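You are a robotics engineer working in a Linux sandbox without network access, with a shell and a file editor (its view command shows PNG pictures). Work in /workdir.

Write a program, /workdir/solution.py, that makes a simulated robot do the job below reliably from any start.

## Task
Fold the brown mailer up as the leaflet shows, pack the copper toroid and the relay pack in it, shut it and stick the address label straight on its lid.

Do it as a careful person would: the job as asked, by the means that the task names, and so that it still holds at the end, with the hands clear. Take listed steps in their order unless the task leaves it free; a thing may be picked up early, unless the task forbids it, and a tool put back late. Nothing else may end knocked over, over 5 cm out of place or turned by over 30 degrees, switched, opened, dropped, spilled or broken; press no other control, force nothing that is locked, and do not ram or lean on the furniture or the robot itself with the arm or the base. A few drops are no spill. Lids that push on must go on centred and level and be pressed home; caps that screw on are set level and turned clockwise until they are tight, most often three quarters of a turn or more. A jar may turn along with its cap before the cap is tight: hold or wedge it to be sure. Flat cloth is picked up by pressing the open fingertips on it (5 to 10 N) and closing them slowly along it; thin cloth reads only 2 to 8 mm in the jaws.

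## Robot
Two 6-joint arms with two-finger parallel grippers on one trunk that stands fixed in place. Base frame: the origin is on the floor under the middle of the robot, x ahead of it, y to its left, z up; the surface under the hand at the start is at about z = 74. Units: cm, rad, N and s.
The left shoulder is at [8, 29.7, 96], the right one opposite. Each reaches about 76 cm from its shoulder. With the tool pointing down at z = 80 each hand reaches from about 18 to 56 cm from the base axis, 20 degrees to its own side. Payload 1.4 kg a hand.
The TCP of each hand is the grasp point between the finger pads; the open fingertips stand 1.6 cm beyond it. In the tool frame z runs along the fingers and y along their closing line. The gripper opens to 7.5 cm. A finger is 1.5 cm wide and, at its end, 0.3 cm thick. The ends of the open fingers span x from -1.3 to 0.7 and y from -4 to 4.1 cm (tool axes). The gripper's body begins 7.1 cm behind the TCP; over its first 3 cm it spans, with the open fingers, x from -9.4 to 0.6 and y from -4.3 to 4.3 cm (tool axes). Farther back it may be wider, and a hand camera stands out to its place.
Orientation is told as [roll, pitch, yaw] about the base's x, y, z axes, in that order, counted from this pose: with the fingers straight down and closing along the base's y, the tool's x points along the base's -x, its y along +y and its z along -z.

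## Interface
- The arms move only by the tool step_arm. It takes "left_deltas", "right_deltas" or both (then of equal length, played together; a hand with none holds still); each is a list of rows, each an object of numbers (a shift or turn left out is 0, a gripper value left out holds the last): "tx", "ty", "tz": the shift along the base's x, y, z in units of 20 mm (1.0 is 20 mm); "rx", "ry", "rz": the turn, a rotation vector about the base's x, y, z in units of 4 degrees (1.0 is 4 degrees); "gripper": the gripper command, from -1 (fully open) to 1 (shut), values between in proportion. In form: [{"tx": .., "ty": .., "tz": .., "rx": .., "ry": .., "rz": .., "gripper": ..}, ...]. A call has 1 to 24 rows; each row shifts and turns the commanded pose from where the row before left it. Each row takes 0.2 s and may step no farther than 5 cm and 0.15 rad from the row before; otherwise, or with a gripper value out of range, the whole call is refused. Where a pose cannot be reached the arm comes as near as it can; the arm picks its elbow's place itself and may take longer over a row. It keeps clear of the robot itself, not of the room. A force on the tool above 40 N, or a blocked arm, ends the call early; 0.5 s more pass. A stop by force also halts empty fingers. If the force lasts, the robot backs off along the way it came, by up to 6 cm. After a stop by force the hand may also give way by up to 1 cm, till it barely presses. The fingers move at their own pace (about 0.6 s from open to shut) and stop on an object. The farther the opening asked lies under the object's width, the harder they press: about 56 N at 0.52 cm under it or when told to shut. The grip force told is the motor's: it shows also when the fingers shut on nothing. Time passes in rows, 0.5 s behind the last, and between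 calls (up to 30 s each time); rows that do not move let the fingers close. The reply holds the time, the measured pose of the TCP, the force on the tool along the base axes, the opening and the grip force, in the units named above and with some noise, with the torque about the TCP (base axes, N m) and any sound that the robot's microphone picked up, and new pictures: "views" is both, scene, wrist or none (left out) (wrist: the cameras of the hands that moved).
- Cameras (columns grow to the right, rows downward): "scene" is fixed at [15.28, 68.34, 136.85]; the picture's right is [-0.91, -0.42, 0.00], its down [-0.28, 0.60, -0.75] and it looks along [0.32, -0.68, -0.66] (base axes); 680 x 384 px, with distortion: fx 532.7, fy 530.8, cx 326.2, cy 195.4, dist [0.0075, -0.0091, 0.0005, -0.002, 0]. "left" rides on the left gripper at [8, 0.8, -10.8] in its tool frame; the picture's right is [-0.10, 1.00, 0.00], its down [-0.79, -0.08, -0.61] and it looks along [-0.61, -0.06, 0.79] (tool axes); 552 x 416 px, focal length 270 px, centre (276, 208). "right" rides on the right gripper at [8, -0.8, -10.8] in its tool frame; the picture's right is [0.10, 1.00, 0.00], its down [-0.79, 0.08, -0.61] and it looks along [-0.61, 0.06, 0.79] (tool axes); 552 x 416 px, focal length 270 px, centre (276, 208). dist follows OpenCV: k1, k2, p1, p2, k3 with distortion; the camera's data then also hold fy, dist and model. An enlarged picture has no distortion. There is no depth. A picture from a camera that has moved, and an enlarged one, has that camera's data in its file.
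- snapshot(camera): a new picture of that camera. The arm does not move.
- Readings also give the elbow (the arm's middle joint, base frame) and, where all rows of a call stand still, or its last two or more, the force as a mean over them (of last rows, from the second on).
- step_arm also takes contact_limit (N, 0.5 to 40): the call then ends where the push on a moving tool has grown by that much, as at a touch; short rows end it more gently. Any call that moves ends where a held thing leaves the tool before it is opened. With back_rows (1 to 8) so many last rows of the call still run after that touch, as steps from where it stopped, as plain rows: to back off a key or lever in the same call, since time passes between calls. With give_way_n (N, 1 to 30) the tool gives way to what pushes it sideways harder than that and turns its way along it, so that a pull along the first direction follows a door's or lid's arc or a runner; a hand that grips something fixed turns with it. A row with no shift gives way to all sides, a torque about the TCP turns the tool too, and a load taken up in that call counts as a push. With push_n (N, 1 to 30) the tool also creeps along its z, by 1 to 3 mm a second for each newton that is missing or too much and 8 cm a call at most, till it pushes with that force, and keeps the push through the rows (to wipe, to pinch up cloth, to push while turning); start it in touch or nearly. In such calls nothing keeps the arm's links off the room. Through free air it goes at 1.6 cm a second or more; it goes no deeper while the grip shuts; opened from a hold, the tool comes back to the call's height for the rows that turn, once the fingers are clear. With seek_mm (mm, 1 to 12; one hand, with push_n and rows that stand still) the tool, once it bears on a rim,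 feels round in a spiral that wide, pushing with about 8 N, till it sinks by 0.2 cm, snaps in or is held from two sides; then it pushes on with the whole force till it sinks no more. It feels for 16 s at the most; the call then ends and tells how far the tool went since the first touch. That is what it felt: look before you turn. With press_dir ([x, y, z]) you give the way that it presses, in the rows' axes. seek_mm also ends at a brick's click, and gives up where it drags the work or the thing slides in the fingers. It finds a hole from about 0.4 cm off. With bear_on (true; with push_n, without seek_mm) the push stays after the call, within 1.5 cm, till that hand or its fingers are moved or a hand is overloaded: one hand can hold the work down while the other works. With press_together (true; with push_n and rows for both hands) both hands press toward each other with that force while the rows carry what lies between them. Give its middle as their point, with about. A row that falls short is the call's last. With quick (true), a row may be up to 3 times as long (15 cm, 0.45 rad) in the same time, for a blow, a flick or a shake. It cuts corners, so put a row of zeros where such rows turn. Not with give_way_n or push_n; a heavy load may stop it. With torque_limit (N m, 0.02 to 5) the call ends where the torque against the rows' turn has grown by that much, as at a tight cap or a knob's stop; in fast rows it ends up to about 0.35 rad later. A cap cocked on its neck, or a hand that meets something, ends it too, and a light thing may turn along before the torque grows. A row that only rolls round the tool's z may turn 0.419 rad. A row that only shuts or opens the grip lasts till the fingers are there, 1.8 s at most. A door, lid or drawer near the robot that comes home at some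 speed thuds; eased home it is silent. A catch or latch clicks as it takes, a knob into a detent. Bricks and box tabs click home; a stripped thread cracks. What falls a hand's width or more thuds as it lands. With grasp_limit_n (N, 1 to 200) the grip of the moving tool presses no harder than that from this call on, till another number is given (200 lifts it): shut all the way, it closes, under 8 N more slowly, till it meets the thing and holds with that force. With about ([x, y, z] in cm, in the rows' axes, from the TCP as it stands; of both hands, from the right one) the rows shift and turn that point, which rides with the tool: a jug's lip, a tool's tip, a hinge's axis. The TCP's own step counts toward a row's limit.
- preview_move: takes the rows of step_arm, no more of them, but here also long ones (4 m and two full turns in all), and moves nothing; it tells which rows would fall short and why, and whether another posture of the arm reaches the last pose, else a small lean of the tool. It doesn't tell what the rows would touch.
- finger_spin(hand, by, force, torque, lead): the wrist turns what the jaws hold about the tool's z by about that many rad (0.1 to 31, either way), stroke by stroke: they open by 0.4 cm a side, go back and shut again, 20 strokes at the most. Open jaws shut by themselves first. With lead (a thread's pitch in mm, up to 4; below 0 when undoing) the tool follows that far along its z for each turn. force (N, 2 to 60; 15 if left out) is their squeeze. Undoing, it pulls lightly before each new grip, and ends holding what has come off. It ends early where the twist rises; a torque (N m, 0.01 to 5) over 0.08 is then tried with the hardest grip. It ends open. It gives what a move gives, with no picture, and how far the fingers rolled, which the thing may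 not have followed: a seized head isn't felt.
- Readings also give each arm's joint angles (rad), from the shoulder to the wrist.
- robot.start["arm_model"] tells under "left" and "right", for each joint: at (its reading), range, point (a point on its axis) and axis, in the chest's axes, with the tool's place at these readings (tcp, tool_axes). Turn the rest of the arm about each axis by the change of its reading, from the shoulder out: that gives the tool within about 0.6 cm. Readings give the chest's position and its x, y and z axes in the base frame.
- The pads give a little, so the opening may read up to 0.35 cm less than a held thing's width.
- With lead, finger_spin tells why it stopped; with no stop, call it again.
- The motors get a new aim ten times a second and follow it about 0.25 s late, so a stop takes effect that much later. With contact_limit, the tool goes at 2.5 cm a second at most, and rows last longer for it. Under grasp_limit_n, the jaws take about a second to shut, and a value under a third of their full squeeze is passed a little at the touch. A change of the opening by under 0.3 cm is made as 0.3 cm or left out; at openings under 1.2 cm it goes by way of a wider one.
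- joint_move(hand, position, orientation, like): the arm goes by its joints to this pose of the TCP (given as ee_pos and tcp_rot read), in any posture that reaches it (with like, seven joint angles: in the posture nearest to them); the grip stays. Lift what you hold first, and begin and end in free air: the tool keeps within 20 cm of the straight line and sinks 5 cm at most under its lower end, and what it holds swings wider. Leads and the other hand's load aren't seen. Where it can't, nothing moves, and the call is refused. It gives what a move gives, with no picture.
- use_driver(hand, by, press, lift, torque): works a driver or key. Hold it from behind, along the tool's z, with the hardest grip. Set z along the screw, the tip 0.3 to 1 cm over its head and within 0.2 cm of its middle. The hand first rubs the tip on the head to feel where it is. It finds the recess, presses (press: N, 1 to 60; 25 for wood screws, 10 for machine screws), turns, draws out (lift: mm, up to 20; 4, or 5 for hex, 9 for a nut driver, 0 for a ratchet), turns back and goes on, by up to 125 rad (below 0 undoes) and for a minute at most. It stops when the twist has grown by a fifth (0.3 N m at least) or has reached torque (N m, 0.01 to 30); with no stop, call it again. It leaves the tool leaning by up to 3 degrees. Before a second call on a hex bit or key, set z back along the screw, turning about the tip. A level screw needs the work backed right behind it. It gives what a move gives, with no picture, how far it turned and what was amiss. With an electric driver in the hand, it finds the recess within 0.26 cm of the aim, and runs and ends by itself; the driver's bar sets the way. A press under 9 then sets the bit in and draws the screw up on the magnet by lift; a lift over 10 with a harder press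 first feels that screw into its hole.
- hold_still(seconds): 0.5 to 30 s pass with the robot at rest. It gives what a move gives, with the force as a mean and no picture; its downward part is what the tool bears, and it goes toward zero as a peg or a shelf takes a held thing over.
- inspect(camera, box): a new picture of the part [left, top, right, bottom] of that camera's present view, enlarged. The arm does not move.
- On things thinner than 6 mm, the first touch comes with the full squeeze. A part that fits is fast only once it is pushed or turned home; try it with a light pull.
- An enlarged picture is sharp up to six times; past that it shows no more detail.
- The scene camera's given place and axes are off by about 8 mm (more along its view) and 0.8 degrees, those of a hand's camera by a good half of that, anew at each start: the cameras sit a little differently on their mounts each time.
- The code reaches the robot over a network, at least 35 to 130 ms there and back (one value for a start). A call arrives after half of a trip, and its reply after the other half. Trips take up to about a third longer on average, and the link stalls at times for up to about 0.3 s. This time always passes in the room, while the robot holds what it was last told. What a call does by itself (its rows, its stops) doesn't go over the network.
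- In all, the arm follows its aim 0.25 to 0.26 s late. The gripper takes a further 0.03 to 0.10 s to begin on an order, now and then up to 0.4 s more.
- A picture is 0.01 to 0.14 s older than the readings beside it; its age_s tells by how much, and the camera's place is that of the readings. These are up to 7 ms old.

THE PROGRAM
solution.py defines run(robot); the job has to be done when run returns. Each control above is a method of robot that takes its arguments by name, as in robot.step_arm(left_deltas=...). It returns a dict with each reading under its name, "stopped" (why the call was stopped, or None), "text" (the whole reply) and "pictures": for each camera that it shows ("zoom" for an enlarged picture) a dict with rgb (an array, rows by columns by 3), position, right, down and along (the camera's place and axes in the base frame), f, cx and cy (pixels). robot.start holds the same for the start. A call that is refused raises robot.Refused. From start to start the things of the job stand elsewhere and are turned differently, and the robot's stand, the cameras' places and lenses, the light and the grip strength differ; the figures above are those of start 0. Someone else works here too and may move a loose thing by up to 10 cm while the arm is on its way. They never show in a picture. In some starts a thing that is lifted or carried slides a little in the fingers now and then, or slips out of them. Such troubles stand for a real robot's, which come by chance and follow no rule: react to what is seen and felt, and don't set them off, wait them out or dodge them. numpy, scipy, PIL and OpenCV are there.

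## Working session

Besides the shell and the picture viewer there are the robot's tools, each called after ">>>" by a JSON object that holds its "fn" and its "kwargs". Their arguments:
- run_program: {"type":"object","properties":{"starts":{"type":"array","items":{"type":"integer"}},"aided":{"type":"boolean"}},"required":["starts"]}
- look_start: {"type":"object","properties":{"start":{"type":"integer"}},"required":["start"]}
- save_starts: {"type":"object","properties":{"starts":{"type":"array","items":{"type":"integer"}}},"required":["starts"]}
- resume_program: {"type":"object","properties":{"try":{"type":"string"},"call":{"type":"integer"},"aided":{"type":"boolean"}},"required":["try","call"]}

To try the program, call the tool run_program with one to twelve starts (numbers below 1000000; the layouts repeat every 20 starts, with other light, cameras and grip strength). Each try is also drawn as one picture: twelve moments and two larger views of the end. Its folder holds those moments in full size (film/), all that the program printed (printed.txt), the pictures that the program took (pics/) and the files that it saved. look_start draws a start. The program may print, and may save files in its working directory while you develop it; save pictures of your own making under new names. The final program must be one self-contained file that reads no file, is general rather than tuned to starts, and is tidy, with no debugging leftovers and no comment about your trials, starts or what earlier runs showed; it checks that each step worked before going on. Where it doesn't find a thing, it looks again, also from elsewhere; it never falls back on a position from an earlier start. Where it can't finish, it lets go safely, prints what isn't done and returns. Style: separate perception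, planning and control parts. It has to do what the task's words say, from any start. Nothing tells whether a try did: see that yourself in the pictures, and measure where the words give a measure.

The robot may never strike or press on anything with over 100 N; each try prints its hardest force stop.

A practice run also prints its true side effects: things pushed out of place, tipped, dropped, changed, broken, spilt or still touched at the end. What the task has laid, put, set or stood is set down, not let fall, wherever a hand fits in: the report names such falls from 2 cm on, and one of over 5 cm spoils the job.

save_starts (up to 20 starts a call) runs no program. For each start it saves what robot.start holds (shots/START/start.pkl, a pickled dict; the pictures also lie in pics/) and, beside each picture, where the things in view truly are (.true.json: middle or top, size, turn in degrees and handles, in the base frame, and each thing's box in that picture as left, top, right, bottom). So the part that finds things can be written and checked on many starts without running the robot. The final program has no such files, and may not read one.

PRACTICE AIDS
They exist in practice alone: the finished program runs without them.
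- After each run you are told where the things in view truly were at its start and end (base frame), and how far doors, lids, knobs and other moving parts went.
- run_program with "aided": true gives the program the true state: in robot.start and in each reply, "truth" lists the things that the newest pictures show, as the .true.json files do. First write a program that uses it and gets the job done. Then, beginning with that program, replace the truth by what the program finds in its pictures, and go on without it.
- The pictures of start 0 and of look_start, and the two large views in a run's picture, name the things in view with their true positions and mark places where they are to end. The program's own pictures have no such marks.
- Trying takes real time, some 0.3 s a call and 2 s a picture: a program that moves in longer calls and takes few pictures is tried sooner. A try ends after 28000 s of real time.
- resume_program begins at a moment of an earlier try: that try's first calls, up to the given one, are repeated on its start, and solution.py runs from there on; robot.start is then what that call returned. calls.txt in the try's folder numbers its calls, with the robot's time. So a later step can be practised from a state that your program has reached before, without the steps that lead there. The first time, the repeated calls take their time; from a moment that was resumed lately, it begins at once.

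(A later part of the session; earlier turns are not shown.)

>>> {"fn": "run_program", "kwargs": {"starts": [80,81,83,84,85,86,87,91,114,95,97,99], "aided": true}}

```text
start 80: the program ran to its end; ended at 570 s after 361 calls; force stops 0; side effects: none; picture: runs/133_start80/film.png
truly, at the start (base frame, cm): brown mailer middle [30.8, 9.6, 74.1], turned -117.0 degrees; copper toroid middle [30.2, 29.4, 74.8], turned 84.0 degrees; brown mailer inside top [31.1, 9.4, 74.3], turned -117.0 degrees; relay pack middle [48.2, 26.7, 74.8], turned -68.0 degrees; address label middle [40.0, -22.6, 81.6], turned -54.0 degrees; brown mailer left front ear middle [29.0, 22.1, 74.1], turned to -0.0 degrees (shut 90.0, open 0.0); brown mailer left wall top middle [37.4, 22.8, 74.1], turned to -0.0 degrees (shut 90.0, open 0.0); brown mailer left outer wall middle [36.0, 20.0, 74.1], turned to -0.0 degrees (shut 90.0, open 0.0); brown mailer left inner wall middle [38.8, 25.5, 74.1], turned to -0.0 degrees (shut 90.0, open 0.0); brown mailer left back ear middle [41.9, 15.7, 74.1], turned to 0.0 degrees (shut 90.0, open 0.0); brown mailer front wall middle [24.2, 12.9, 74.1], turned to 0.0 degrees (shut 90.0, open 0.0); brown mailer right wall top middle [24.2, -3.6, 74.1], turned to -0.0 degrees (shut 90.0, open 0.0); brown mailer right inner wall middle [22.8, -6.4, 74.1], turned to -0.0 degrees (shut 90.0, open 0.0); brown mailer right outer wall middle [25.6, -0.8, 74.1], turned to -0.0 degrees (shut 90.0, open 0.0); brown mailer right back ear middle [32.6, -3.0, 74.1], turned to 0.0 degrees (shut 90.0, open 0.0); brown mailer back wall middle [37.4, 6.3, 74.1], turned to -0.0 degrees (shut 90.0, open 0.0)
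truly, at the end (base frame, cm): brown mailer middle [29.7, 19.1, 74.2], turned -93.0 degrees; brown mailer inside top [30.0, 19.1, 74.3], turned -93.0 degrees; relay pack middle [50.1, 46.0, 74.8], turned 3.0 degrees; address label middle [40.0, -22.6, 81.6], turned -54.0 degrees; brown mailer left back ear middle [37.3, 29.2, 74.2], turned to 0.6 degrees (shut 90.0, open 0.0); label feeder middle [44.6, -19.2, 77.7], turned -54.0 degrees; brown mailer left outer wall middle [30.2, 30.7, 74.2], turned to 0.0 degrees (shut 90.0, open 0.0); brown mailer left front ear middle [25.0, 29.7, 76.7], turned to -0.8 degrees (shut 90.0, open 0.0); brown mailer left wall top middle [30.3, 33.8, 74.2], turned to 0.3 degrees (shut 90.0, open 0.0); brown mailer left lid wing middle [44.6, 28.1, 74.2], turned to 0.2 degrees (shut 90.0, open 0.0); brown mailer left inner wall middle [30.5, 36.9, 74.2], turned to 0.1 degrees (shut 90.0, open 0.0); brown mailer back wall middle [37.0, 18.7, 74.2], turned to -0.0 degrees (shut 90.0, open 0.0); brown mailer front wall middle [24.5, 19.3, 76.9], turned to 77.2 degrees (shut 90.0, open 0.0); brown mailer lid middle [44.2, 18.4, 74.2], turned to 0.4 degrees (shut 90.0, open 0.0); brown mailer tuck flap middle [51.0, 18.1, 74.2], turned to -0.1 degrees (shut 90.0, open 0.0); brown mailer right back ear middle [36.3, 8.3, 74.2], turned to 0.1 degrees (shut 90.0, open 0.0)
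truly, parts that move: brown mailer left front ear turns from 90 (shut) to 0 (open) degrees: -0 at the start, -5.8 to 0.1 on the way, -0.8 at the end; brown mailer left wall top turns from 90 (shut) to 0 (open) degrees: -0 at the start, -0.3 to 0.3 on the way, 0.3 at the end; brown mailer left outer wall turns from 90 (shut) to 0 (open) degrees: -0 at the start, -0 to 0.2 on the way, 0 at the end; brown mailer left inner wall turns from 90 (shut) to 0 (open) degrees: -0 at the start, -0 to 0.4 on the way, 0.1 at the end; brown mailer left back ear turns from 90 (shut) to 0 (open) degrees: 0 at the start, 0 to 1.1 on the way, 0.6 at the end; brown mailer front wall turns from 90 (shut) to 0 (open) degrees: 0 at the start, 0 to 137.5 on the way, 77.2 at the end; brown mailer right wall top turns from 90 (shut) to 0 (open) degrees: -0 at the start, -0 to -0 on the way, 0 at the end; brown mailer right inner wall turns from 90 (shut) to 0 (open) degrees: -0 at the start, -0 to -0 on the way, -0 at the end

start 81: the program ran to its end; ended at 389 s after 270 calls; force stops 0; side effects: none; picture: runs/133_start81/film.png
truly, at the start (base frame, cm): brown mailer middle [36.0, -9.8, 74.1], turned 124.0 degrees; copper toroid middle [37.2, 8.5, 74.8], turned -155.0 degrees; brown mailer inside top [35.7, -10.0, 74.3], turned 124.0 degrees; relay pack middle [46.8, 29.0, 74.8], turned 97.0 degrees; address label middle [36.9, -48.6, 81.6], turned -89.0 degrees; brown mailer right inner wall middle [26.0, 4.9, 74.1], turned to 0.0 degrees (shut 90.0, open 0.0); brown mailer right front ear middle [36.1, 2.9, 74.1], turned to -0.0 degrees (shut 90.0, open 0.0); brown mailer right wall top middle [27.7, 2.4, 74.1], turned to -0.0 degrees (shut 90.0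, open 0.0); brown mailer right outer wall middle [29.5, -0.2, 74.1], turned to -0.0 degrees (shut 90.0, open 0.0); brown mailer left back ear middle [36.0, -22.5, 74.1], turned to 0.0 degrees (shut 90.0, open 0.0); brown mailer left lid wing middle [29.5, -26.0, 74.1], turned to 0.0 degrees (shut 90.0, open 0.0); brown mailer back wall middle [30.0, -13.9, 74.1], turned to -0.0 degrees (shut 90.0, open 0.0); brown mailer lid middle [24.0, -18.0, 74.1], turned to -0.0 degrees (shut 90.0, open 0.0); brown mailer left outer wall middle [42.6, -19.4, 74.1], turned to -0.0 degrees (shut 90.0, open 0.0); brown mailer left wall top middle [44.4, -22.0, 74.1], turned to -0.0 degrees (shut 90.0, open 0.0); brown mailer right back ear middle [24.2, -5.2, 74.1], turned to 0.0 degrees (shut 90.0, open 0.0)
truly, at the end (base frame, cm): brown mailer middle [41.4, -1.6, 74.2], turned -131.0 degrees; copper toroid middle [35.6, 34.5, 74.8], turned -132.0 degrees; brown mailer inside top [41.7, -1.9, 74.3], turned -131.0 degrees; relay pack middle [46.8, 29.0, 74.8], turned 97.0 degrees; address label middle [36.9, -48.6, 81.6], turned -89.0 degrees; brown mailer right lid wing middle [46.0, -18.5, 74.2], turned to 0.6 degrees (shut 90.0, open 0.0); label feeder middle [42.6, -48.4, 77.7], turned -89.0 degrees; brown mailer right back ear middle [40.0, -14.2, 74.2], turned to 0.8 degrees (shut 90.0, open 0.0); brown mailer right inner wall middle [29.7, -15.0, 74.2], turned to -0.0 degrees (shut 90.0, open 0.0); brown mailer right wall top middle [31.7, -12.7, 74.2], turned to -0.1 degrees (shut 90.0, open 0.0); brown mailer left front ear middle [42.9, 10.9, 74.8], turned to 0.7 degrees (shut 90.0, open 0.0); brown mailer right outer wall middle [33.8, -10.4, 74.2], turned to 0.3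 degrees (shut 90.0, open 0.0); brown mailer left inner wall middle [53.2, 11.8, 74.2], turned to -0.0 degrees (shut 90.0, open 0.0); brown mailer left wall top middle [51.1, 9.5, 74.2], turned to -0.1 degrees (shut 90.0, open 0.0); brown mailer lid middle [52.4, -11.2, 74.2], turned to -0.0 degrees (shut 90.0, open 0.0); brown mailer left outer wall middle [49.1, 7.2, 74.2], turned to 0.2 degrees (shut 90.0, open 0.0)
truly, parts that move: brown mailer right inner wall turns from 90 (shut) to 0 (open) degrees: 0 at the start, 0 to 0 on the way, -0 at the end; brown mailer right front ear turns from 90 (shut) to 0 (open) degrees: -0 at the start, -0 to 1 on the way, 1 at the end; brown mailer right wall top turns from 90 (shut) to 0 (open) degrees: -0 at the start, -0.1 to -0 on the way, -0.1 at the end; brown mailer right outer wall turns from 90 (shut) to 0 (open) degrees: -0 at the start, -0 to 0.5 on the way, 0.3 at the end; brown mailer left back ear turns from 90 (shut) to 0 (open) degrees: 0 at the start, 0 to 0.8 on the way, 0.7 at the end; brown mailer left lid wing turns from 90 (shut) to 0 (open) degrees: 0 at the start, 0 to 0.4 on the way, 0.4 at the end; brown mailer back wall turns from 90 (shut) to 0 (open) degrees: -0 at the start, -0.1 to 0.1 on the way, -0.1 at the end; brown mailer lid turns from 90 (shut) to 0 (open) degrees: -0 at the start, -0 to 0.1 on the way, -0 at the end

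start 83: the program ran to its end; ended at 339 s after 203 calls; force stops 0; side effects: none; picture: runs/133_start83/film.png
truly, at the start (base frame, cm): brown mailer middle [33.1, -7.2, 74.1], turned -93.0 degrees; copper toroid middle [49.9, 7.8, 74.8], turned 71.0 degrees; brown mailer inside top [33.5, -7.2, 74.3], turned -93.0 degrees; relay pack middle [60.4, 19.8, 74.8], turned -178.0 degrees; address label middle [42.9, -42.1, 81.6], turned -123.0 degrees; brown mailer right wall top middle [32.4, -22.0, 74.1], turned to -0.0 degrees (shut 90.0, open 0.0); brown mailer right inner wall middle [32.2, -25.0, 74.1], turned to 0.0 degrees (shut 90.0, open 0.0); brown mailer right outer wall middle [32.5, -18.9, 74.1], turned to -0.0 degrees (shut 90.0, open 0.0); brown mailer right front ear middle [25.4, -17.3, 74.1], turned to -0.0 degrees (shut 90.0, open 0.0); brown mailer right back ear middle [39.8, -18.0, 74.1], turned to 0.0 degrees (shut 90.0, open 0.0); brown mailer right lid wing middle [47.1, -17.7, 74.1], turned to 0.0 degrees (shut 90.0, open 0.0); brown mailer front wall middle [25.8, -6.8, 74.1], turned to -0.0 degrees (shut 90.0, open 0.0); brown mailer back wall middle [40.5, -7.6, 74.1], turned to -0.0 degrees (shut 90.0, open 0.0); brown mailer lid middle [47.7, -8.0, 74.1], turned to -0.0 degrees (shut 90.0, open 0.0); label feeder middle [47.6, -45.3, 77.7], turned -123.0 degrees; brown mailer tuck flap middle [54.5, -8.3, 74.1], turned to -0.0 degrees (shut 90.0, open 0.0)
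truly, at the end (base frame, cm): brown mailer middle [33.4, -7.1, 74.2], turned -93.0 degrees; copper toroid middle [35.6, 33.9, 74.8], turned 102.0 degrees; brown mailer inside top [33.8, -7.2, 74.3], turned -93.0 degrees; relay pack middle [60.4, 19.8, 74.8], turned -178.0 degrees; address label middle [42.9, -42.1, 81.6], turned -123.0 degrees; brown mailer right inner wall middle [32.4, -25.0, 74.2], turned to -0.0 degrees (shut 90.0, open 0.0); brown mailer right wall top middle [32.6, -21.9, 74.2], turned to -0.0 degrees (shut 90.0, open 0.0); brown mailer right outer wall middle [32.7, -18.8, 74.2], turned to 0.0 degrees (shut 90.0, open 0.0); label feeder middle [47.6, -45.3, 77.7], turned -123.0 degrees; brown mailer right back ear middle [40.0, -18.0, 74.2], turned to 0.0 degrees (shut 90.0, open 0.0); brown mailer left inner wall middle [34.4, 10.7, 74.2], turned to -0.0 degrees (shut 90.0, open 0.0); brown mailer right front ear middle [25.6, -17.2, 74.2], turned to 0.0 degrees (shut 90.0, open 0.0); brown mailer left wall top middle [34.2, 7.6, 74.2], turned to -0.0 degrees (shut 90.0, open 0.0); brown mailer right lid wing middle [47.3, -17.6, 74.2], turned to 0.0 degrees (shut 90.0, open 0.0); brown mailer left outer wall middle [34.0, 4.5, 74.2], turned to 0.5 degrees (shut 90.0, open 0.0); brown mailer left back ear middle [41.1, 2.9, 74.2], turned to 0.0 degrees (shut 90.0, open 0.0)
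truly, parts that move: brown mailer right wall top turns from 90 (shut) to 0 (open) degrees: -0 at the start, -0 to -0 on the way, -0 at the end; brown mailer right inner wall turns from 90 (shut) to 0 (open) degrees: 0 at the start, 0 to 0 on the way, -0 at the end; brown mailer right outer wall turns from 90 (shut) to 0 (open) degrees: -0 at the start, -0 to 0.1 on the way, 0 at the end; brown mailer right front ear turns from 90 (shut) to 0 (open) degrees: -0 at the start, -0 to -0 on the way, 0 at the end; brown mailer right back ear turns from 90 (shut) to 0 (open) degrees: 0 at the start, 0 to 0 on the way, 0 at the end; brown mailer right lid wing turns from 90 (shut) to 0 (open) degrees: 0 at the start, 0 to 0 on the way, 0 at the end; brown mailer front wall turns from 90 (shut) to 0 (open) degrees: -0 at the start, -0 to 9.9 on the way, 0 at the end; brown mailer back wall turns from 90 (shut) to 0 (open) degrees: -0 at the start, -0 to -0 on the way, -0 at the end

start 84: the program ran to its end; ended at 446 s after 254 calls; force stops 0; side effects: none; picture: runs/133_start84/film.png
truly, at the start (base frame, cm): brown mailer middle [28.0, 1.7, 74.1], turned -69.0 degrees; copper toroid middle [41.0, 26.6, 74.8], turned -108.0 degrees; brown mailer inside top [28.4, 1.8, 74.3], turned -69.0 degrees; relay pack middle [39.5, 42.8, 74.8], turned -5.0 degrees; address label middle [45.9, -28.7, 81.6], turned -71.0 degrees; brown mailer front wall middle [21.2, -1.0, 74.1], turned to 0.0 degrees (shut 90.0, open 0.0); brown mailer right front ear middle [25.0, -10.7, 74.1], turned to -0.0 degrees (shut 90.0, open 0.0); brown mailer right outer wall middle [32.2, -9.2, 74.1], turned to -0.0 degrees (shut 90.0, open 0.0); brown mailer left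 back ear middle [30.9, 14.0, 74.1], turned to 0.0 degrees (shut 90.0, open 0.0); brown mailer left lid wing middle [38.0, 15.9, 74.1], turned to 0.0 degrees (shut 90.0, open 0.0); brown mailer right wall top middle [33.3, -12.1, 74.1], turned to -0.0 degrees (shut 90.0, open 0.0); brown mailer left inner wall middle [21.5, 18.3, 74.1], turned to -0.0 degrees (shut 90.0, open 0.0); brown mailer back wall middle [34.9, 4.3, 74.1], turned to -0.0 degrees (shut 90.0, open 0.0); brown mailer right back ear middle [38.5, -5.5, 74.1], turned to 0.0 degrees (shut 90.0, open 0.0); brown mailer left wall top middle [22.6, 15.4, 74.1], turned to -0.0 degrees (shut 90.0, open 0.0); brown mailer right inner wall middle [34.4, -15.0, 74.1], turned to -0.0 degrees (shut 90.0, open 0.0)
truly, at the end (base frame, cm): brown mailer middle [37.3, -3.4, 74.2], turned -93.0 degrees; copper toroid middle [41.0, 26.6, 74.8], turned -108.0 degrees; brown mailer inside top [37.7, -3.4, 74.3], turned -93.0 degrees; address label middle [45.9, -28.7, 81.6], turned -71.0 degrees; brown mailer right inner wall middle [36.5, -21.2, 74.2], turned to 0.1 degrees (shut 90.0, open 0.0); brown mailer right lid wing middle [45.6, -13.5, 83.2], turned to 0.1 degrees (shut 90.0, open 0.0); label feeder middle [51.3, -26.8, 77.7], turned -71.0 degrees; brown mailer right wall top middle [36.6, -18.2, 74.2], turned to 0.1 degrees (shut 90.0, open 0.0); brown mailer right front ear middle [31.8, -13.6, 76.8], turned to -0.8 degrees (shut 90.0, open 0.0); brown mailer right back ear middle [42.5, -14.1, 76.5], turned to 0.2 degrees (shut 90.0, open 0.0); brown mailer right outer wall middle [36.8, -15.0, 74.2], turned to 0.0 degrees (shut 90.0, open 0.0); brown mailer left inner wall middle [38.1, 14.4, 74.2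], turned to 0.0 degrees (shut 90.0, open 0.0); brown mailer left wall top middle [38.0, 11.4, 74.2], turned to 0.7 degrees (shut 90.0, open 0.0); brown mailer left lid wing middle [46.5, 5.9, 83.2], turned to 0.1 degrees (shut 90.0, open 0.0); brown mailer left front ear middle [32.8, 7.3, 76.8], turned to -0.8 degrees (shut 90.0, open 0.0); brown mailer left outer wall middle [37.8, 8.2, 74.2], turned to -0.0 degrees (shut 90.0, open 0.0)
truly, parts that move: brown mailer front wall turns from 90 (shut) to 0 (open) degrees: 0 at the start, 0 to 137.7 on the way, 81.2 at the end; brown mailer right front ear turns from 90 (shut) to 0 (open) degrees: -0 at the start, -6.1 to 0.4 on the way, -0.8 at the end; brown mailer right outer wall turns from 90 (shut) to 0 (open) degrees: -0 at the start, -0 to 1.3 on the way, 0 at the end; brown mailer left back ear turns from 90 (shut) to 0 (open) degrees: 0 at the start, 0 to 0.2 on the way, 0.2 at the end; brown mailer left lid wing turns from 90 (shut) to 0 (open) degrees: 0 at the start, 0 to 0.1 on the way, 0.1 at the end; brown mailer right wall top turns from 90 (shut) to 0 (open) degrees: -0 at the start, -0.2 to 0.1 on the way, 0.1 at the end; brown mailer left inner wall turns from 90 (shut) to 0 (open) degrees: -0 at the start, -0 to -0 on the way, 0 at the end; brown mailer back wall turns from 90 (shut) to 0 (open) degrees: -0 at the start, -0.1 to 132.8 on the way, 64.2 at the end

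start 85: the program ran to its end; ended at 972 s after 561 calls; force stops 0; side effects: none; picture: runs/133_start85/film.png
truly, at the start (base frame, cm): brown mailer middle [42.9, 6.6, 74.1], turned -85.0 degrees; copper toroid middle [46.2, 35.8, 74.8], turned 150.0 degrees; brown mailer inside top [43.3, 6.7, 74.3], turned -85.0 degrees; relay pack middle [58.9, 34.9, 74.8], turned 101.0 degrees; address label middle [47.5, -33.1, 81.6], turned -98.0 degrees; brown mailer right front ear middle [36.8, -4.5, 74.1], turned to -0.0 degrees (shut 90.0, open 0.0); brown mailer front wall middle [35.6, 5.9, 74.1], turned to 0.0 degrees (shut 90.0, open 0.0); brown mailer right outer wall middle [44.0, -5.0, 74.1], turned to -0.0 degrees (shut 90.0, open 0.0); brown mailer right wall top middle [44.3, -8.1, 74.1], turned to -0.0 degrees (shut 90.0, open 0.0); brown mailer right inner wall middle [44.6, -11.1, 74.1], turned to -0.0 degrees (shut 90.0, open 0.0); brown mailer left front ear middle [34.8, 16.3, 74.1], turned to -0.0 degrees (shut 90.0, open 0.0); brown mailer right back ear middle [51.1, -3.1, 74.1], turned to 0.0 degrees (shut 90.0, open 0.0); brown mailer back wall middle [50.3, 7.3, 74.1], turned to -0.0 degrees (shut 90.0, open 0.0); brown mailer left outer wall middle [41.8, 18.2, 74.1], turned to -0.0 degrees (shut 90.0, open 0.0); brown mailer left wall top middle [41.5, 21.4, 74.1], turned to -0.0 degrees (shut 90.0, open 0.0); brown mailer left back ear middle [49.1, 17.7, 74.1], turned to 0.0 degrees (shut 90.0, open 0.0)
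truly, at the end (base frame, cm): brown mailer middle [39.5, 1.3, 74.1], turned -90.0 degrees; copper toroid middle [46.2, 35.8, 74.8], turned 150.0 degrees; brown mailer inside top [39.9, 1.3, 74.3], turned -90.0 degrees; relay pack middle [36.5, 40.8, 74.8], turned 21.0 degrees; address label middle [47.5, -33.1, 81.6], turned -98.0 degrees; brown mailer left inner wall middle [39.6, 19.1, 74.3], turned to -0.0 degrees (shut 90.0, open 0.0); brown mailer right inner wall middle [39.5, -11.9, 78.6], turned to 56.3 degrees (shut 90.0, open 0.0); label feeder middle [53.2, -33.9, 77.7], turned -98.0 degrees; brown mailer right wall top middle [39.5, -13.1, 75.9], turned to 47.2 degrees (shut 90.0, open 0.0); brown mailer left wall top middle [39.6, 16.1, 74.2], turned to 0.9 degrees (shut 90.0, open 0.0); brown mailer left lid wing middle [46.8, 11.0, 83.8], turned to 0.1 degrees (shut 90.0, open 0.0); brown mailer right lid wing middle [46.8, -8.4, 83.7], turned to -1.0 degrees (shut 90.0, open 0.0); brown mailer left front ear middle [36.6, 9.8, 77.0], turned to 89.5 degrees (shut 90.0, open 0.0); brown mailer left outer wall middle [39.6, 13.0, 74.2], turned to 0.7 degrees (shut 90.0, open 0.0); brown mailer right outer wall middle [39.5, -10.2, 74.9], turned to 14.9 degrees (shut 90.0, open 0.0); brown mailer left back ear middle [43.0, 9.9, 77.2], turned to 87.0 degrees (shut 90.0, open 0.0)
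truly, parts that move: brown mailer right front ear turns from 90 (shut) to 0 (open) degrees: -0 at the start, -7.4 to 152.3 on the way, 86.8 at the end; brown mailer front wall turns from 90 (shut) to 0 (open) degrees: 0 at the start, 0 to 138.3 on the way, 81.8 at the end; brown mailer right outer wall turns from 90 (shut) to 0 (open) degrees: -0 at the start, -0.7 to 90.5 on the way, 14.9 at the end; brown mailer right wall top turns from 90 (shut) to 0 (open) degrees: -0 at the start, -0 to 93.6 on the way, 47.2 at the end; brown mailer right inner wall turns from 90 (shut) to 0 (open) degrees: -0 at the start, -0 to 113.3 on the way, 56.3 at the end; brown mailer left front ear turns from 90 (shut) to 0 (open) degrees: -0 at the start, -7.4 to 158.3 on the way, 89.5 at the end; brown mailer right back ear turns from 90 (shut) to 0 (open) degrees: 0 at the start, -0.8 to 150.8 on the way, 84.1 at the end; brown mailer back wall turns from 90 (shut) to 0 (open) degrees: -0 at the start, -0.1 to 141.2 on the way, 74.2 at the end

start 86: the program ran to its end; ended at 1056 s after 613 calls; force stops 0; side effects: none; picture: runs/133_start86/film.png
truly, at the start (base frame, cm): brown mailer middle [40.5, -18.6, 74.1], turned -122.0 degrees; copper toroid middle [39.6, 15.6, 74.8], turned -147.0 degrees; brown mailer inside top [40.9, -18.8, 74.3], turned -122.0 degrees; relay pack middle [51.1, 12.3, 74.8], turned -7.0 degrees; address label middle [59.3, -41.1, 81.6], turned -88.0 degrees; brown mailer right wall top middle [32.7, -31.1, 74.1], turned to -0.0 degrees (shut 90.0, open 0.0); brown mailer right outer wall middle [34.3, -28.5, 74.1], turned to -0.0 degrees (shut 90.0, open 0.0); brown mailer right inner wall middle [31.1, -33.7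, 74.1], turned to -0.0 degrees (shut 90.0, open 0.0); brown mailer right front ear middle [28.9, -23.6, 74.1], turned to -0.0 degrees (shut 90.0, open 0.0); brown mailer right back ear middle [41.1, -31.3, 74.1], turned to 0.0 degrees (shut 90.0, open 0.0); brown mailer front wall middle [34.3, -14.7, 74.1], turned to 0.0 degrees (shut 90.0, open 0.0); brown mailer left front ear middle [40.0, -5.9, 74.1], turned to -0.0 degrees (shut 90.0, open 0.0); brown mailer back wall middle [46.8, -22.5, 74.1], turned to -0.0 degrees (shut 90.0, open 0.0); brown mailer right lid wing middle [47.7, -34.6, 74.1], turned to 0.0 degrees (shut 90.0, open 0.0); brown mailer lid middle [52.9, -26.4, 74.1], turned to -0.0 degrees (shut 90.0, open 0.0); brown mailer left outer wall middle [46.7, -8.7, 74.1], turned to -0.0 degrees (shut 90.0, open 0.0)
truly, at the end (base frame, cm): brown mailer middle [42.1, 0.4, 74.1], turned -91.0 degrees; brown mailer inside top [42.5, 0.3, 74.3], turned -91.0 degrees; address label middle [59.3, -41.1, 81.6], turned -88.0 degrees; brown mailer right inner wall middle [41.9, -13.2, 78.9], turned to 56.3 degrees (shut 90.0, open 0.0); brown mailer left inner wall middle [42.4, 18.2, 74.3], turned to -0.1 degrees (shut 90.0, open 0.0); brown mailer right wall top middle [41.9, -14.0, 76.1], turned to 38.2 degrees (shut 90.0, open 0.0); brown mailer left wall top middle [42.4, 15.1, 74.3], turned to 0.7 degrees (shut 90.0, open 0.0); brown mailer left lid wing middle [49.4, 9.9, 83.8], turned to 0.1 degrees (shut 90.0, open 0.0); brown mailer right lid wing middle [49.1, -9.5, 83.8], turned to -1.1 degrees (shut 90.0, open 0.0); brown mailer left front ear middle [39.2, 9.0, 77.1], turned to 88.0 degrees (shut 90.0, open 0.0); brown mailer left outer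 wall middle [42.3, 12.0, 74.2], turned to 0.9 degrees (shut 90.0, open 0.0); brown mailer right outer wall middle [41.9, -11.2, 75.0], turned to 17.3 degrees (shut 90.0, open 0.0); brown mailer right front ear middle [38.9, -8.2, 77.1], turned to 87.3 degrees (shut 90.0, open 0.0); brown mailer left back ear middle [45.6, 8.9, 77.2], turned to 85.8 degrees (shut 90.0, open 0.0); brown mailer right back ear middle [45.3, -8.2, 77.2], turned to 90.7 degrees (shut 90.0, open 0.0); brown mailer tuck flap middle [51.0, 0.2, 90.4], turned to 1.2 degrees (shut 90.0, open 0.0)
truly, parts that move: brown mailer right wall top turns from 90 (shut) to 0 (open) degrees: -0 at the start, -0.1 to 83 on the way, 38.2 at the end; brown mailer right outer wall turns from 90 (shut) to 0 (open) degrees: -0 at the start, -0.1 to 90.5 on the way, 17.3 at the end; brown mailer right inner wall turns from 90 (shut) to 0 (open) degrees: -0 at the start, -0 to 113 on the way, 56.3 at the end; brown mailer right front ear turns from 90 (shut) to 0 (open) degrees: -0 at the start, -3.2 to 153.1 on the way, 87.3 at the end; brown mailer right back ear turns from 90 (shut) to 0 (open) degrees: 0 at the start, -0.7 to 162.2 on the way, 90.7 at the end; brown mailer front wall turns from 90 (shut) to 0 (open) degrees: 0 at the start, 0 to 136.1 on the way, 80.5 at the end; brown mailer left front ear turns from 90 (shut) to 0 (open) degrees: -0 at the start, -3.2 to 154.7 on the way, 88 at the end; brown mailer back wall turns from 90 (shut) to 0 (open) degrees: -0 at the start, -0 to 142 on the way, 74.9 at the end

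start 87: the program ran to its end; ended at 610 s after 384 calls; force stops 0; side effects: none; picture: runs/133_start87/film.png
truly, at the start (base frame, cm): brown mailer middle [36.9, -14.9, 74.1], turned 33.0 degrees; copper toroid middle [31.6, 25.6, 74.8], turned -70.0 degrees; brown mailer inside top [36.7, -14.6, 74.3], turned 33.0 degrees; relay pack middle [42.2, 24.0, 74.8], turned -156.0 degrees; address label middle [40.9, -35.9, 81.6], turned -113.0 degrees; brown mailer left front ear middle [32.1, -26.7, 74.1], turned to -0.0 degrees (shut 90.0, open 0.0); brown mailer left outer wall middle [27.2, -21.3, 74.1], turned to -0.0 degrees (shut 90.0, open 0.0); brown mailer front wall middle [40.9, -21.1, 74.1], turned to 0.0 degrees (shut 90.0, open 0.0); brown mailer left wall top middle [24.5, -23.0, 74.1], turned to -0.0 degrees (shut 90.0, open 0.0); brown mailer right lid wing middle [37.2, 2.5, 74.1], turned to 0.0 degrees (shut 90.0, open 0.0); brown mailer tuck flap middle [25.3, 3.0, 74.1], turned to -0.0 degrees (shut 90.0, open 0.0); brown mailer left back ear middle [24.3, -14.6, 74.1], turned to 0.0 degrees (shut 90.0, open 0.0); brown mailer left inner wall middle [22.0, -24.6, 74.1], turned to -0.0 degrees (shut 90.0, open 0.0); brown mailer lid middle [29.0, -2.7, 74.1], turned to -0.0 degrees (shut 90.0, open 0.0); brown mailer back wall middle [32.9, -8.8, 74.1], turned to -0.0 degrees (shut 90.0, open 0.0); brown mailer right back ear middle [41.8, -3.2, 74.1], turned to 0.0 degrees (shut 90.0, open 0.0)
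truly, at the end (base frame, cm): brown mailer middle [36.7, 11.4, 74.2], turned -95.0 degrees; copper toroid middle [25.7, 42.1, 74.8], turned -97.0 degrees; brown mailer inside top [37.1, 11.4, 74.3], turned -95.0 degrees; relay pack middle [38.3, 44.6, 74.8], turned -178.0 degrees; address label middle [40.9, -35.9, 81.6], turned -113.0 degrees; brown mailer left front ear middle [32.5, 22.3, 76.7], turned to -1.1 degrees (shut 90.0, open 0.0); brown mailer left inner wall middle [38.2, 29.2, 74.2], turned to 0.0 degrees (shut 90.0, open 0.0); brown mailer left wall top middle [37.9, 26.2, 74.2], turned to 0.0 degrees (shut 90.0, open 0.0); brown mailer left outer wall middle [37.7, 23.0, 74.2], turned to -0.0 degrees (shut 90.0, open 0.0); label feeder middle [46.2, -38.1, 77.7], turned -113.0 degrees; brown mailer left back ear middle [44.7, 21.2, 74.2], turned to 0.3 degrees (shut 90.0, open 0.0); brown mailer front wall middle [31.6, 11.9, 76.9], turned to 79.5 degrees (shut 90.0, open 0.0); brown mailer left lid wing middle [51.9, 19.9, 74.2], turned to 0.3 degrees (shut 90.0, open 0.0); brown mailer back wall middle [44.0, 10.8, 74.2], turned to 0.0 degrees (shut 90.0, open 0.0); brown mailer lid middle [51.1, 10.2, 74.2], turned to 0.0 degrees (shut 90.0, open 0.0); brown mailer right inner wall middle [35.1, -6.3, 74.2], turned to 0.0 degrees (shut 90.0, open 0.0)
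truly, parts that move: brown mailer left front ear turns from 90 (shut) to 0 (open) degrees: -0 at the start, -3.1 to 0.1 on the way, -1.1 at the end; brown mailer left outer wall turns from 90 (shut) to 0 (open) degrees: -0 at the start, -0 to 0.5 on the way, -0 at the end; brown mailer front wall turns from 90 (shut) to 0 (open) degrees: 0 at the start, 0 to 136.1 on the way, 79.5 at the end; brown mailer left wall top turns from 90 (shut) to 0 (open) degrees: -0 at the start, -0 to -0 on the way, 0 at the end; brown mailer right lid wing turns from 90 (shut) to 0 (open) degrees: 0 at the start, -0.2 to 0.7 on the way, 0.1 at the end; brown mailer tuck flap turns from 90 (shut) to 0 (open) degrees: -0 at the start, -0 to 0.5 on the way, 0.4 at the end; brown mailer left back ear turns from 90 (shut) to 0 (open) degrees: 0 at the start, 0 to 0.4 on the way, 0.3 at the end; brown mailer left inner wall turns from 90 (shut) to 0 (open) degrees: -0 at the start, -0 to -0 on the way, 0 at the end

start 91: the program ran to its end; ended at 1401 s after 789 calls; force stops 0; side effects: none; picture: runs/133_start91/film.png
truly, at the start (base frame, cm): brown mailer middle [21.6, 0.2, 74.1], turned -94.0 degrees; copper toroid middle [52.8, 14.5, 74.8], turned -104.0 degrees; brown mailer inside top [22.0, 0.2, 74.3], turned -94.0 degrees; relay pack middle [43.4, 32.5, 74.8], turned -103.0 degrees; address label middle [44.0, -39.9, 81.6], turned -58.0 degrees; brown mailer right back ear middle [28.0, -10.8, 74.1], turned to 0.0 degrees (shut 90.0, open 0.0); brown mailer right lid wing middle [35.4, -10.6, 74.1], turned to 0.0 degrees (shut 90.0, open 0.0); brown mailer left lid wing middle [36.8, 8.8, 74.1], turned to 0.0 degrees (shut 90.0, open 0.0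); brown mailer left back ear middle [29.6, 10.1, 74.1], turned to 0.0 degrees (shut 90.0, open 0.0); brown mailer right wall top middle [20.5, -14.6, 74.1], turned to -0.0 degrees (shut 90.0, open 0.0); brown mailer right outer wall middle [20.7, -11.4, 74.1], turned to -0.0 degrees (shut 90.0, open 0.0); brown mailer right inner wall middle [20.3, -17.6, 74.1], turned to -0.0 degrees (shut 90.0, open 0.0); brown mailer left inner wall middle [23.0, 18.0, 74.1], turned to -0.0 degrees (shut 90.0, open 0.0); brown mailer left wall top middle [22.7, 14.9, 74.1], turned to -0.0 degrees (shut 90.0, open 0.0); brown mailer back wall middle [29.0, -0.4, 74.1], turned to -0.0 degrees (shut 90.0, open 0.0); brown mailer lid middle [36.1, -0.9, 74.1], turned to -0.0 degrees (shut 90.0, open 0.0)
truly, at the end (base frame, cm): brown mailer middle [41.6, 4.1, 74.1], turned -92.0 degrees; copper toroid middle [35.7, 38.4, 74.8], turned -104.0 degrees; brown mailer inside top [42.0, 4.1, 74.3], turned -92.0 degrees; relay pack middle [43.4, 32.5, 74.8], turned -103.0 degrees; address label middle [44.0, -39.9, 81.6], turned -58.0 degrees; label feeder middle [48.8, -36.9, 77.7], turned -58.0 degrees; brown mailer left inner wall middle [42.3, 22.0, 74.3], turned to 0.0 degrees (shut 90.0, open 0.0); brown mailer left lid wing middle [48.5, 13.6, 83.9], turned to -0.1 degrees (shut 90.0, open 0.0); brown mailer left wall top middle [42.2, 18.9, 74.2], turned to 0.4 degrees (shut 90.0, open 0.0); brown mailer left front ear middle [39.1, 12.8, 76.9], turned to 88.6 degrees (shut 90.0, open 0.0); brown mailer left outer wall middle [42.1, 15.8, 74.2], turned to 0.8 degrees (shut 90.0, open 0.0); brown mailer left back ear middle [45.1, 12.6, 77.1], turned to 86.3 degrees (shut 90.0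, open 0.0); brown mailer right lid wing middle [47.7, -5.8, 83.9], turned to 0.3 degrees (shut 90.0, open 0.0); brown mailer right wall top middle [41.3, -4.4, 79.9], turned to 74.0 degrees (shut 90.0, open 0.0); brown mailer tuck flap middle [49.4, 3.8, 90.7], turned to 0.9 degrees (shut 90.0, open 0.0); brown mailer right outer wall middle [41.3, -4.7, 77.0], turned to 89.6 degrees (shut 90.0, open 0.0)
truly, parts that move: brown mailer right back ear turns from 90 (shut) to 0 (open) degrees: 0 at the start, -0.7 to 154.5 on the way, 89.3 at the end; brown mailer right lid wing turns from 90 (shut) to 0 (open) degrees: 0 at the start, 0 to 0.7 on the way, 0.3 at the end; brown mailer left lid wing turns from 90 (shut) to 0 (open) degrees: 0 at the start, -0.2 to 0.5 on the way, -0.1 at the end; brown mailer left back ear turns from 90 (shut) to 0 (open) degrees: 0 at the start, -10.3 to 154.3 on the way, 86.3 at the end; brown mailer right wall top turns from 90 (shut) to 0 (open) degrees: -0 at the start, -0.2 to 84.5 on the way, 74 at the end; brown mailer right outer wall turns from 90 (shut) to 0 (open) degrees: -0 at the start, -0.1 to 90.5 on the way, 89.6 at the end; brown mailer right inner wall turns from 90 (shut) to 0 (open) degrees: -0 at the start, -0 to 111.2 on the way, 105 at the end; brown mailer left inner wall turns from 90 (shut) to 0 (open) degrees: -0 at the start, -0 to 0.3 on the way, 0 at the end

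start 114: the program ran to its end; ended at 818 s after 482 calls; force stops 0; side effects: none; picture: runs/133_start114/film.png
truly, at the start (base frame, cm): brown mailer middle [38.2, 2.4, 74.1], turned -85.0 degrees; copper toroid middle [48.5, 26.3, 74.8], turned 20.0 degrees; brown mailer inside top [38.6, 2.4, 74.3], turned -85.0 degrees; relay pack middle [32.5, 27.2, 74.8], turned -124.0 degrees; address label middle [57.9, -29.0, 81.6], turned -109.0 degrees; brown mailer left front ear middle [30.2, 12.2, 74.1], turned to -0.0 degrees (shut 90.0, open 0.0); brown mailer left wall top middle [36.9, 17.1, 74.1], turned to -0.0 degrees (shut 90.0, open 0.0); brown mailer left inner wall middle [36.7, 20.2, 74.1], turned to -0.0 degrees (shut 90.0, open 0.0); brown mailer left outer wall middle [37.2, 14.0, 74.1], turned to -0.0 degrees (shut 90.0, open 0.0); brown mailer right front ear middle [32.0, -8.6, 74.1], turned to -0.0 degrees (shut 90.0, open 0.0); brown mailer front wall middle [31.0, 1.7, 74.1], turned to 0.0 degrees (shut 90.0, open 0.0); brown mailer left back ear middle [44.5, 13.4, 74.1], turned to 0.0 degrees (shut 90.0, open 0.0); brown mailer right outer wall middle [39.3, -9.2, 74.1], turned to -0.0 degrees (shut 90.0, open 0.0); brown mailer right wall top middle [39.6, -12.3, 74.1], turned to -0.0 degrees (shut 90.0, open 0.0); brown mailer right inner wall middle [39.8, -15.4, 74.1], turned to -0.0 degrees (shut 90.0, open 0.0); brown mailer back wall middle [45.6, 3.0, 74.1], turned to -0.0 degrees (shut 90.0, open 0.0)
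truly, at the end (base frame, cm): brown mailer middle [39.3, 2.0, 74.1], turned -83.0 degrees; copper toroid middle [40.7, -1.6, 75.1], turned -63.0 degrees; brown mailer inside top [39.7, 2.1, 74.3], turned -83.0 degrees; relay pack middle [40.0, 5.3, 75.1], turned 98.0 degrees; address label middle [57.9, -29.0, 81.6], turned -109.0 degrees; brown mailer left lid wing middle [42.8, 12.2, 84.1], turned to -0.0 degrees (shut 90.0, open 0.0); brown mailer left wall top middle [38.2, 10.5, 79.8], turned to 82.9 degrees (shut 90.0, open 0.0); brown mailer left outer wall middle [38.2, 10.8, 77.0], turned to 89.5 degrees (shut 90.0, open 0.0); brown mailer left back ear middle [40.8, 10.8, 76.8], turned to 89.4 degrees (shut 90.0, open 0.0); brown mailer left inner wall middle [38.3, 10.1, 77.1], turned to 96.3 degrees (shut 90.0, open 0.0); brown mailer right lid wing middle [45.2, -7.0, 84.1], turned to 0.1 degrees (shut 90.0, open 0.0); brown mailer right wall top middle [40.4, -6.4, 79.8], turned to 77.1 degrees (shut 90.0, open 0.0); brown mailer tuck flap middle [44.3, 2.6, 91.0], turned to -1.2 degrees (shut 90.0, open 0.0); brown mailer right outer wall middle [40.4, -6.8, 77.0], turned to 89.6 degrees (shut 90.0, open 0.0); brown mailer right inner wall middle [40.3, -6.1, 77.2], turned to 102.0 degrees (shut 90.0, open 0.0); brown mailer right back ear middle [43.0, -6.1, 76.8], turned to 89.4 degrees (shut 90.0, open 0.0)
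truly, parts that move: brown mailer left front ear turns from 90 (shut) to 0 (open) degrees: -0 at the start, -4.3 to 154.6 on the way, 89.4 at the end; brown mailer left wall top turns from 90 (shut) to 0 (open) degrees: -0 at the start, -0 to 98.4 on the way, 82.9 at the end; brown mailer left inner wall turns from 90 (shut) to 0 (open) degrees: -0 at the start, -0 to 110.2 on the way, 96.3 at the end; brown mailer left outer wall turns from 90 (shut) to 0 (open) degrees: -0 at the start, -0.1 to 90.4 on the way, 89.5 at the end; brown mailer right front ear turns from 90 (shut) to 0 (open) degrees: -0 at the start, -4.3 to 155.4 on the way, 89.4 at the end; brown mailer front wall turns from 90 (shut) to 0 (open) degrees: 0 at the start, 0 to 136.8 on the way, 89 at the end; brown mailer left back ear turns from 90 (shut) to 0 (open) degrees: 0 at the start, -0.7 to 160.4 on the way, 89.4 at the end; brown mailer right outer wall turns from 90 (shut) to 0 (open) degrees: -0 at the start, -0.1 to 90.5 on the way, 89.6 at the end

start 95: the program ran to its end; ended at 1302 s after 672 calls; force stops 0; side effects: none; picture: runs/133_start95/film.png
truly, at the start (base frame, cm): brown mailer middle [34.5, -11.0, 74.1], turned -91.0 degrees; copper toroid middle [55.3, 6.2, 74.8], turned -60.0 degrees; brown mailer inside top [34.9, -11.0, 74.3], turned -91.0 degrees; relay pack middle [46.5, 23.6, 74.8], turned 26.0 degrees; address label middle [54.0, -36.1, 81.6], turned -58.0 degrees; brown mailer right outer wall middle [34.3, -22.6, 74.1], turned to -0.0 degrees (shut 90.0, open 0.0); brown mailer right wall top middle [34.2, -25.8, 74.1], turned to -0.0 degrees (shut 90.0, open 0.0); brown mailer left inner wall middle [34.7, 6.9, 74.1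], turned to -0.0 degrees (shut 90.0, open 0.0); brown mailer right back ear middle [41.5, -21.5, 74.1], turned to 0.0 degrees (shut 90.0, open 0.0); brown mailer left wall top middle [34.7, 3.8, 74.1], turned to -0.0 degrees (shut 90.0, open 0.0); brown mailer right inner wall middle [34.2, -28.8, 74.1], turned to -0.0 degrees (shut 90.0, open 0.0); brown mailer left outer wall middle [34.6, 0.7, 74.1], turned to -0.0 degrees (shut 90.0, open 0.0); brown mailer right front ear middle [27.1, -21.3, 74.1], turned to -0.0 degrees (shut 90.0, open 0.0); brown mailer left front ear middle [27.4, -0.4, 74.1], turned to -0.0 degrees (shut 90.0, open 0.0); brown mailer right lid wing middle [48.8, -20.9, 74.1], turned to 0.0 degrees (shut 90.0, open 0.0); brown mailer left back ear middle [41.8, -0.7, 74.1], turned to 0.0 degrees (shut 90.0, open 0.0)
truly, at the end (base frame, cm): brown mailer middle [40.6, -1.4, 74.1], turned -96.0 degrees; copper toroid middle [42.0, -5.9, 75.1], turned -125.0 degrees; relay pack middle [43.0, 1.1, 75.1], turned -96.0 degrees; address label middle [54.0, -36.1, 81.6], turned -58.0 degrees; brown mailer right wall top middle [39.8, -9.9, 79.8], turned to 77.8 degrees (shut 90.0, open 0.0); brown mailer right lid wing middle [39.6, -9.1, 80.7], turned to 89.3 degrees (shut 90.0, open 0.0); brown mailer left wall top middle [41.5, 7.0, 79.8], turned to 82.9 degrees (shut 90.0, open 0.0); brown mailer left lid wing middle [41.1, 6.2, 80.7], turned to 90.3 degrees (shut 90.0, open 0.0); brown mailer right outer wall middle [39.8, -10.2, 77.0], turned to 89.6 degrees (shut 90.0, open 0.0); brown mailer left outer wall middle [41.5, 7.4, 77.0], turned to 89.5 degrees (shut 90.0, open 0.0); brown mailer left inner wall middle [41.5, 6.7, 77.1],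 turned to 96.3 degrees (shut 90.0, open 0.0); label feeder middle [58.8, -33.1, 77.7], turned -58.0 degrees; brown mailer tuck flap middle [35.6, -0.9, 84.5], turned to 46.0 degrees (shut 90.0, open 0.0); brown mailer lid middle [41.5, -1.5, 82.3], turned to 52.9 degrees (shut 90.0, open 0.0); brown mailer front wall middle [36.2, -1.0, 76.9], turned to 90.8 degrees (shut 90.0, open 0.0); brown mailer back wall middle [45.1, -1.9, 77.0], turned to 91.2 degrees (shut 90.0, open 0.0)
truly, parts that move: brown mailer right outer wall turns from 90 (shut) to 0 (open) degrees: -0 at the start, -0.1 to 90.5 on the way, 89.6 at the end; brown mailer right wall top turns from 90 (shut) to 0 (open) degrees: -0 at the start, -0 to 85.2 on the way, 77.8 at the end; brown mailer left inner wall turns from 90 (shut) to 0 (open) degrees: -0 at the start, -0 to 110.9 on the way, 96.3 at the end; brown mailer right back ear turns from 90 (shut) to 0 (open) degrees: 0 at the start, -0.7 to 169.6 on the way, 89.4 at the end; brown mailer left wall top turns from 90 (shut) to 0 (open) degrees: -0 at the start, -0.1 to 98.7 on the way, 82.9 at the end; brown mailer right inner wall turns from 90 (shut) to 0 (open) degrees: -0 at the start, -0 to 110.8 on the way, 101.3 at the end; brown mailer left outer wall turns from 90 (shut) to 0 (open) degrees: -0 at the start, -0 to 90.5 on the way, 89.5 at the end; brown mailer right front ear turns from 90 (shut) to 0 (open) degrees: -0 at the start, -5.1 to 155.6 on the way, 89.4 at the end

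start 97: the program ran to its end; ended at 1034 s after 611 calls; force stops 0; side effects: none; picture: runs/133_start97/film.png
truly, at the start (base frame, cm): brown mailer middle [32.1, 3.0, 74.1], turned -99.0 degrees; copper toroid middle [60.8, 12.6, 74.8], turned -39.0 degrees; brown mailer inside top [32.5, 3.0, 74.3], turned -99.0 degrees; relay pack middle [38.3, 34.7, 74.8], turned -48.0 degrees; address label middle [38.1, -37.2, 81.6], turned -107.0 degrees; brown mailer right outer wall middle [30.3, -8.5, 74.1], turned to -0.0 degrees (shut 90.0, open 0.0); brown mailer right wall top middle [29.9, -11.6, 74.1], turned to -0.0 degrees (shut 90.0, open 0.0); brown mailer right back ear middle [37.6, -8.4, 74.1], turned to 0.0 degrees (shut 90.0, open 0.0); brown mailer right inner wall middle [29.4, -14.6, 74.1], turned to -0.0 degrees (shut 90.0, open 0.0); brown mailer right front ear middle [23.4, -6.2, 74.1], turned to -0.0 degrees (shut 90.0, open 0.0); brown mailer left front ear middle [26.6, 14.4, 74.1], turned to -0.0 degrees (shut 90.0, open 0.0); brown mailer left outer wall middle [33.8, 14.6, 74.1], turned to -0.0 degrees (shut 90.0, open 0.0); brown mailer back wall middle [39.4, 1.9, 74.1], turned to -0.0 degrees (shut 90.0, open 0.0); brown mailer left wall top middle [34.3, 17.7, 74.1], turned to -0.0 degrees (shut 90.0, open 0.0); brown mailer right lid wing middle [45.0, -8.7, 74.1], turned to 0.0 degrees (shut 90.0, open 0.0); brown mailer left inner wall middle [34.8, 20.7, 74.1], turned to -0.0 degrees (shut 90.0, open 0.0)
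truly, at the end (base frame, cm): brown mailer middle [36.2, 4.0, 74.1], turned -96.0 degrees; copper toroid middle [36.9, 0.5, 75.1], turned -102.0 degrees; brown mailer inside top [36.6, 4.0, 74.3], turned -96.0 degrees; relay pack middle [37.3, 7.0, 75.1], turned -94.0 degrees; address label middle [38.1, -37.2, 81.6], turned -107.0 degrees; label feeder middle [43.5, -38.9, 77.7], turned -107.0 degrees; brown mailer left lid wing middle [41.9, 13.2, 84.1], turned to 0.2 degrees (shut 90.0, open 0.0); brown mailer left wall top middle [37.1, 12.5, 79.8], turned to 83.0 degrees (shut 90.0, open 0.0); brown mailer left outer wall middle [37.1, 12.8, 77.0], turned to 89.5 degrees (shut 90.0, open 0.0); brown mailer left inner wall middle [37.0, 12.1, 77.1], turned to 96.2 degrees (shut 90.0, open 0.0); brown mailer right lid wing middle [39.9, -6.1, 84.1], turned to 0.0 degrees (shut 90.0, open 0.0); brown mailer tuck flap middle [41.1, 3.5, 91.0], turned to -1.5 degrees (shut 90.0, open 0.0); brown mailer lid middle [40.9, 3.5, 84.1], turned to -1.2 degrees (shut 90.0, open 0.0); brown mailer right wall top middle [35.3, -4.4, 79.8], turned to 76.9 degrees (shut 90.0, open 0.0); brown mailer right outer wall middle [35.3, -4.8, 77.0], turned to 89.6 degrees (shut 90.0, open 0.0); brown mailer right back ear middle [37.9, -4.7, 76.8], turned to 89.4 degrees (shut 90.0, open 0.0)
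truly, parts that move: brown mailer right outer wall turns from 90 (shut) to 0 (open) degrees: -0 at the start, -0.1 to 90.4 on the way, 89.6 at the end; brown mailer right wall top turns from 90 (shut) to 0 (open) degrees: -0 at the start, -0.4 to 88.2 on the way, 76.9 at the end; brown mailer right back ear turns from 90 (shut) to 0 (open) degrees: 0 at the start, -0.6 to 155.3 on the way, 89.4 at the end; brown mailer right inner wall turns from 90 (shut) to 0 (open) degrees: -0 at the start, -0.2 to 108.3 on the way, 102.2 at the end; brown mailer right front ear turns from 90 (shut) to 0 (open) degrees: -0 at the start, -6.4 to 153.5 on the way, 89.4 at the end; brown mailer left front ear turns from 90 (shut) to 0 (open) degrees: -0 at the start, -6.4 to 155.4 on the way, 89.4 at the end; brown mailer left outer wall turns from 90 (shut) to 0 (open) degrees: -0 at the start, -0.1 to 90.5 on the way, 89.5 at the end; brown mailer back wall turns from 90 (shut) to 0 (open) degrees: -0 at the start, -0 to 142.8 on the way, 89.6 at the end

start 99: the program ran to its end; ended at 1163 s after 696 calls; force stops 0; side effects: none; picture: runs/133_start99/film.png
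truly, at the start (base frame, cm): brown mailer middle [30.3, -0.6, 74.1], turned -69.0 degrees; copper toroid middle [32.9, 25.7, 74.8], turned -103.0 degrees; brown mailer inside top [30.7, -0.5, 74.3], turned -69.0 degrees; relay pack middle [41.0, 26.3, 74.8], turned -147.0 degrees; address label middle [34.3, -40.2, 81.6], turned -53.0 degrees; brown mailer right outer wall middle [34.5, -11.5, 74.1], turned to -0.0 degrees (shut 90.0, open 0.0); brown mailer right front ear middle [27.3, -12.9, 74.1], turned to -0.0 degrees (shut 90.0, open 0.0); brown mailer right wall top middle [35.6, -14.5, 74.1], turned to -0.0 degrees (shut 90.0, open 0.0); brown mailer right inner wall middle [36.6, -17.3, 74.1], turned to -0.0 degrees (shut 90.0, open 0.0); brown mailer right back ear middle [40.8, -7.9, 74.1], turned to 0.0 degrees (shut 90.0, open 0.0); brown mailer front wall middle [23.5, -3.2, 74.1], turned to 0.0 degrees (shut 90.0, open 0.0); brown mailer back wall middle [37.2, 2.0, 74.1], turned to -0.0 degrees (shut 90.0, open 0.0); brown mailer right lid wing middle [47.4, -4.6, 74.1], turned to 0.0 degrees (shut 90.0, open 0.0); brown mailer lid middle [44.0, 4.5, 74.1], turned to -0.0 degrees (shut 90.0, open 0.0); brown mailer left front ear middle [19.9, 6.6, 74.1], turned to -0.0 degrees (shut 90.0, open 0.0); brown mailer left outer wall middle [26.2, 10.3, 74.1], turned to -0.0 degrees (shut 90.0, open 0.0)
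truly, at the end (base frame, cm): brown mailer middle [39.1, -0.7, 74.1], turned -89.0 degrees; copper toroid middle [40.2, -4.4, 75.1], turned 113.0 degrees; brown mailer inside top [39.5, -0.7, 74.3], turned -89.0 degrees; relay pack middle [40.1, 2.2, 75.1], turned 93.0 degrees; address label middle [34.3, -40.2, 81.6], turned -53.0 degrees; label feeder middle [38.8, -36.7, 77.7], turned -53.0 degrees; brown mailer right lid wing middle [44.0, -10.3, 84.1], turned to -0.1 degrees (shut 90.0, open 0.0); brown mailer left lid wing middle [43.6, 9.1, 84.1], turned to 0.1 degrees (shut 90.0, open 0.0); brown mailer right wall top middle [39.3, -9.2, 79.8], turned to 79.8 degrees (shut 90.0, open 0.0); brown mailer left wall top middle [38.9, 7.8, 79.8], turned to 76.4 degrees (shut 90.0, open 0.0); brown mailer right outer wall middle [39.3, -9.5, 77.0], turned to 89.6 degrees (shut 90.0, open 0.0); brown mailer right inner wall middle [39.3, -8.8, 77.2], turned to 99.4 degrees (shut 90.0, open 0.0); brown mailer right back ear middle [41.9, -9.1, 76.8], turned to 89.4 degrees (shut 90.0, open 0.0); brown mailer left outer wall middle [38.9, 8.2, 77.0], turned to 89.6 degrees (shut 90.0, open 0.0); brown mailer left inner wall middle [38.9, 7.5, 77.2], turned to 102.7 degrees (shut 90.0, open 0.0); brown mailer left back ear middle [41.5, 7.9, 76.8], turned to 89.4 degrees (shut 90.0, open 0.0)
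truly, parts that move: brown mailer right outer wall turns from 90 (shut) to 0 (open) degrees: -0 at the start, -0.1 to 90.4 on the way, 89.6 at the end; brown mailer right front ear turns from 90 (shut) to 0 (open) degrees: -0 at the start, -3.1 to 154.9 on the way, 89.4 at the end; brown mailer right wall top turns from 90 (shut) to 0 (open) degrees: -0 at the start, -0.3 to 98.3 on the way, 79.8 at the end; brown mailer right inner wall turns from 90 (shut) to 0 (open) degrees: -0 at the start, -0 to 111.7 on the way, 99.4 at the end; brown mailer right back ear turns from 90 (shut) to 0 (open) degrees: 0 at the start, -9.6 to 161 on the way, 89.4 at the end; brown mailer front wall turns from 90 (shut) to 0 (open) degrees: 0 at the start, 0 to 136.1 on the way, 89.4 at the end; brown mailer back wall turns from 90 (shut) to 0 (open) degrees: -0 at the start, -0.5 to 140.9 on the way, 89.4 at the end; brown mailer right lid wing turns from 90 (shut) to 0 (open) degrees: 0 at the start, -0.2 to 0.2 on the way, -0.1 at the end
```

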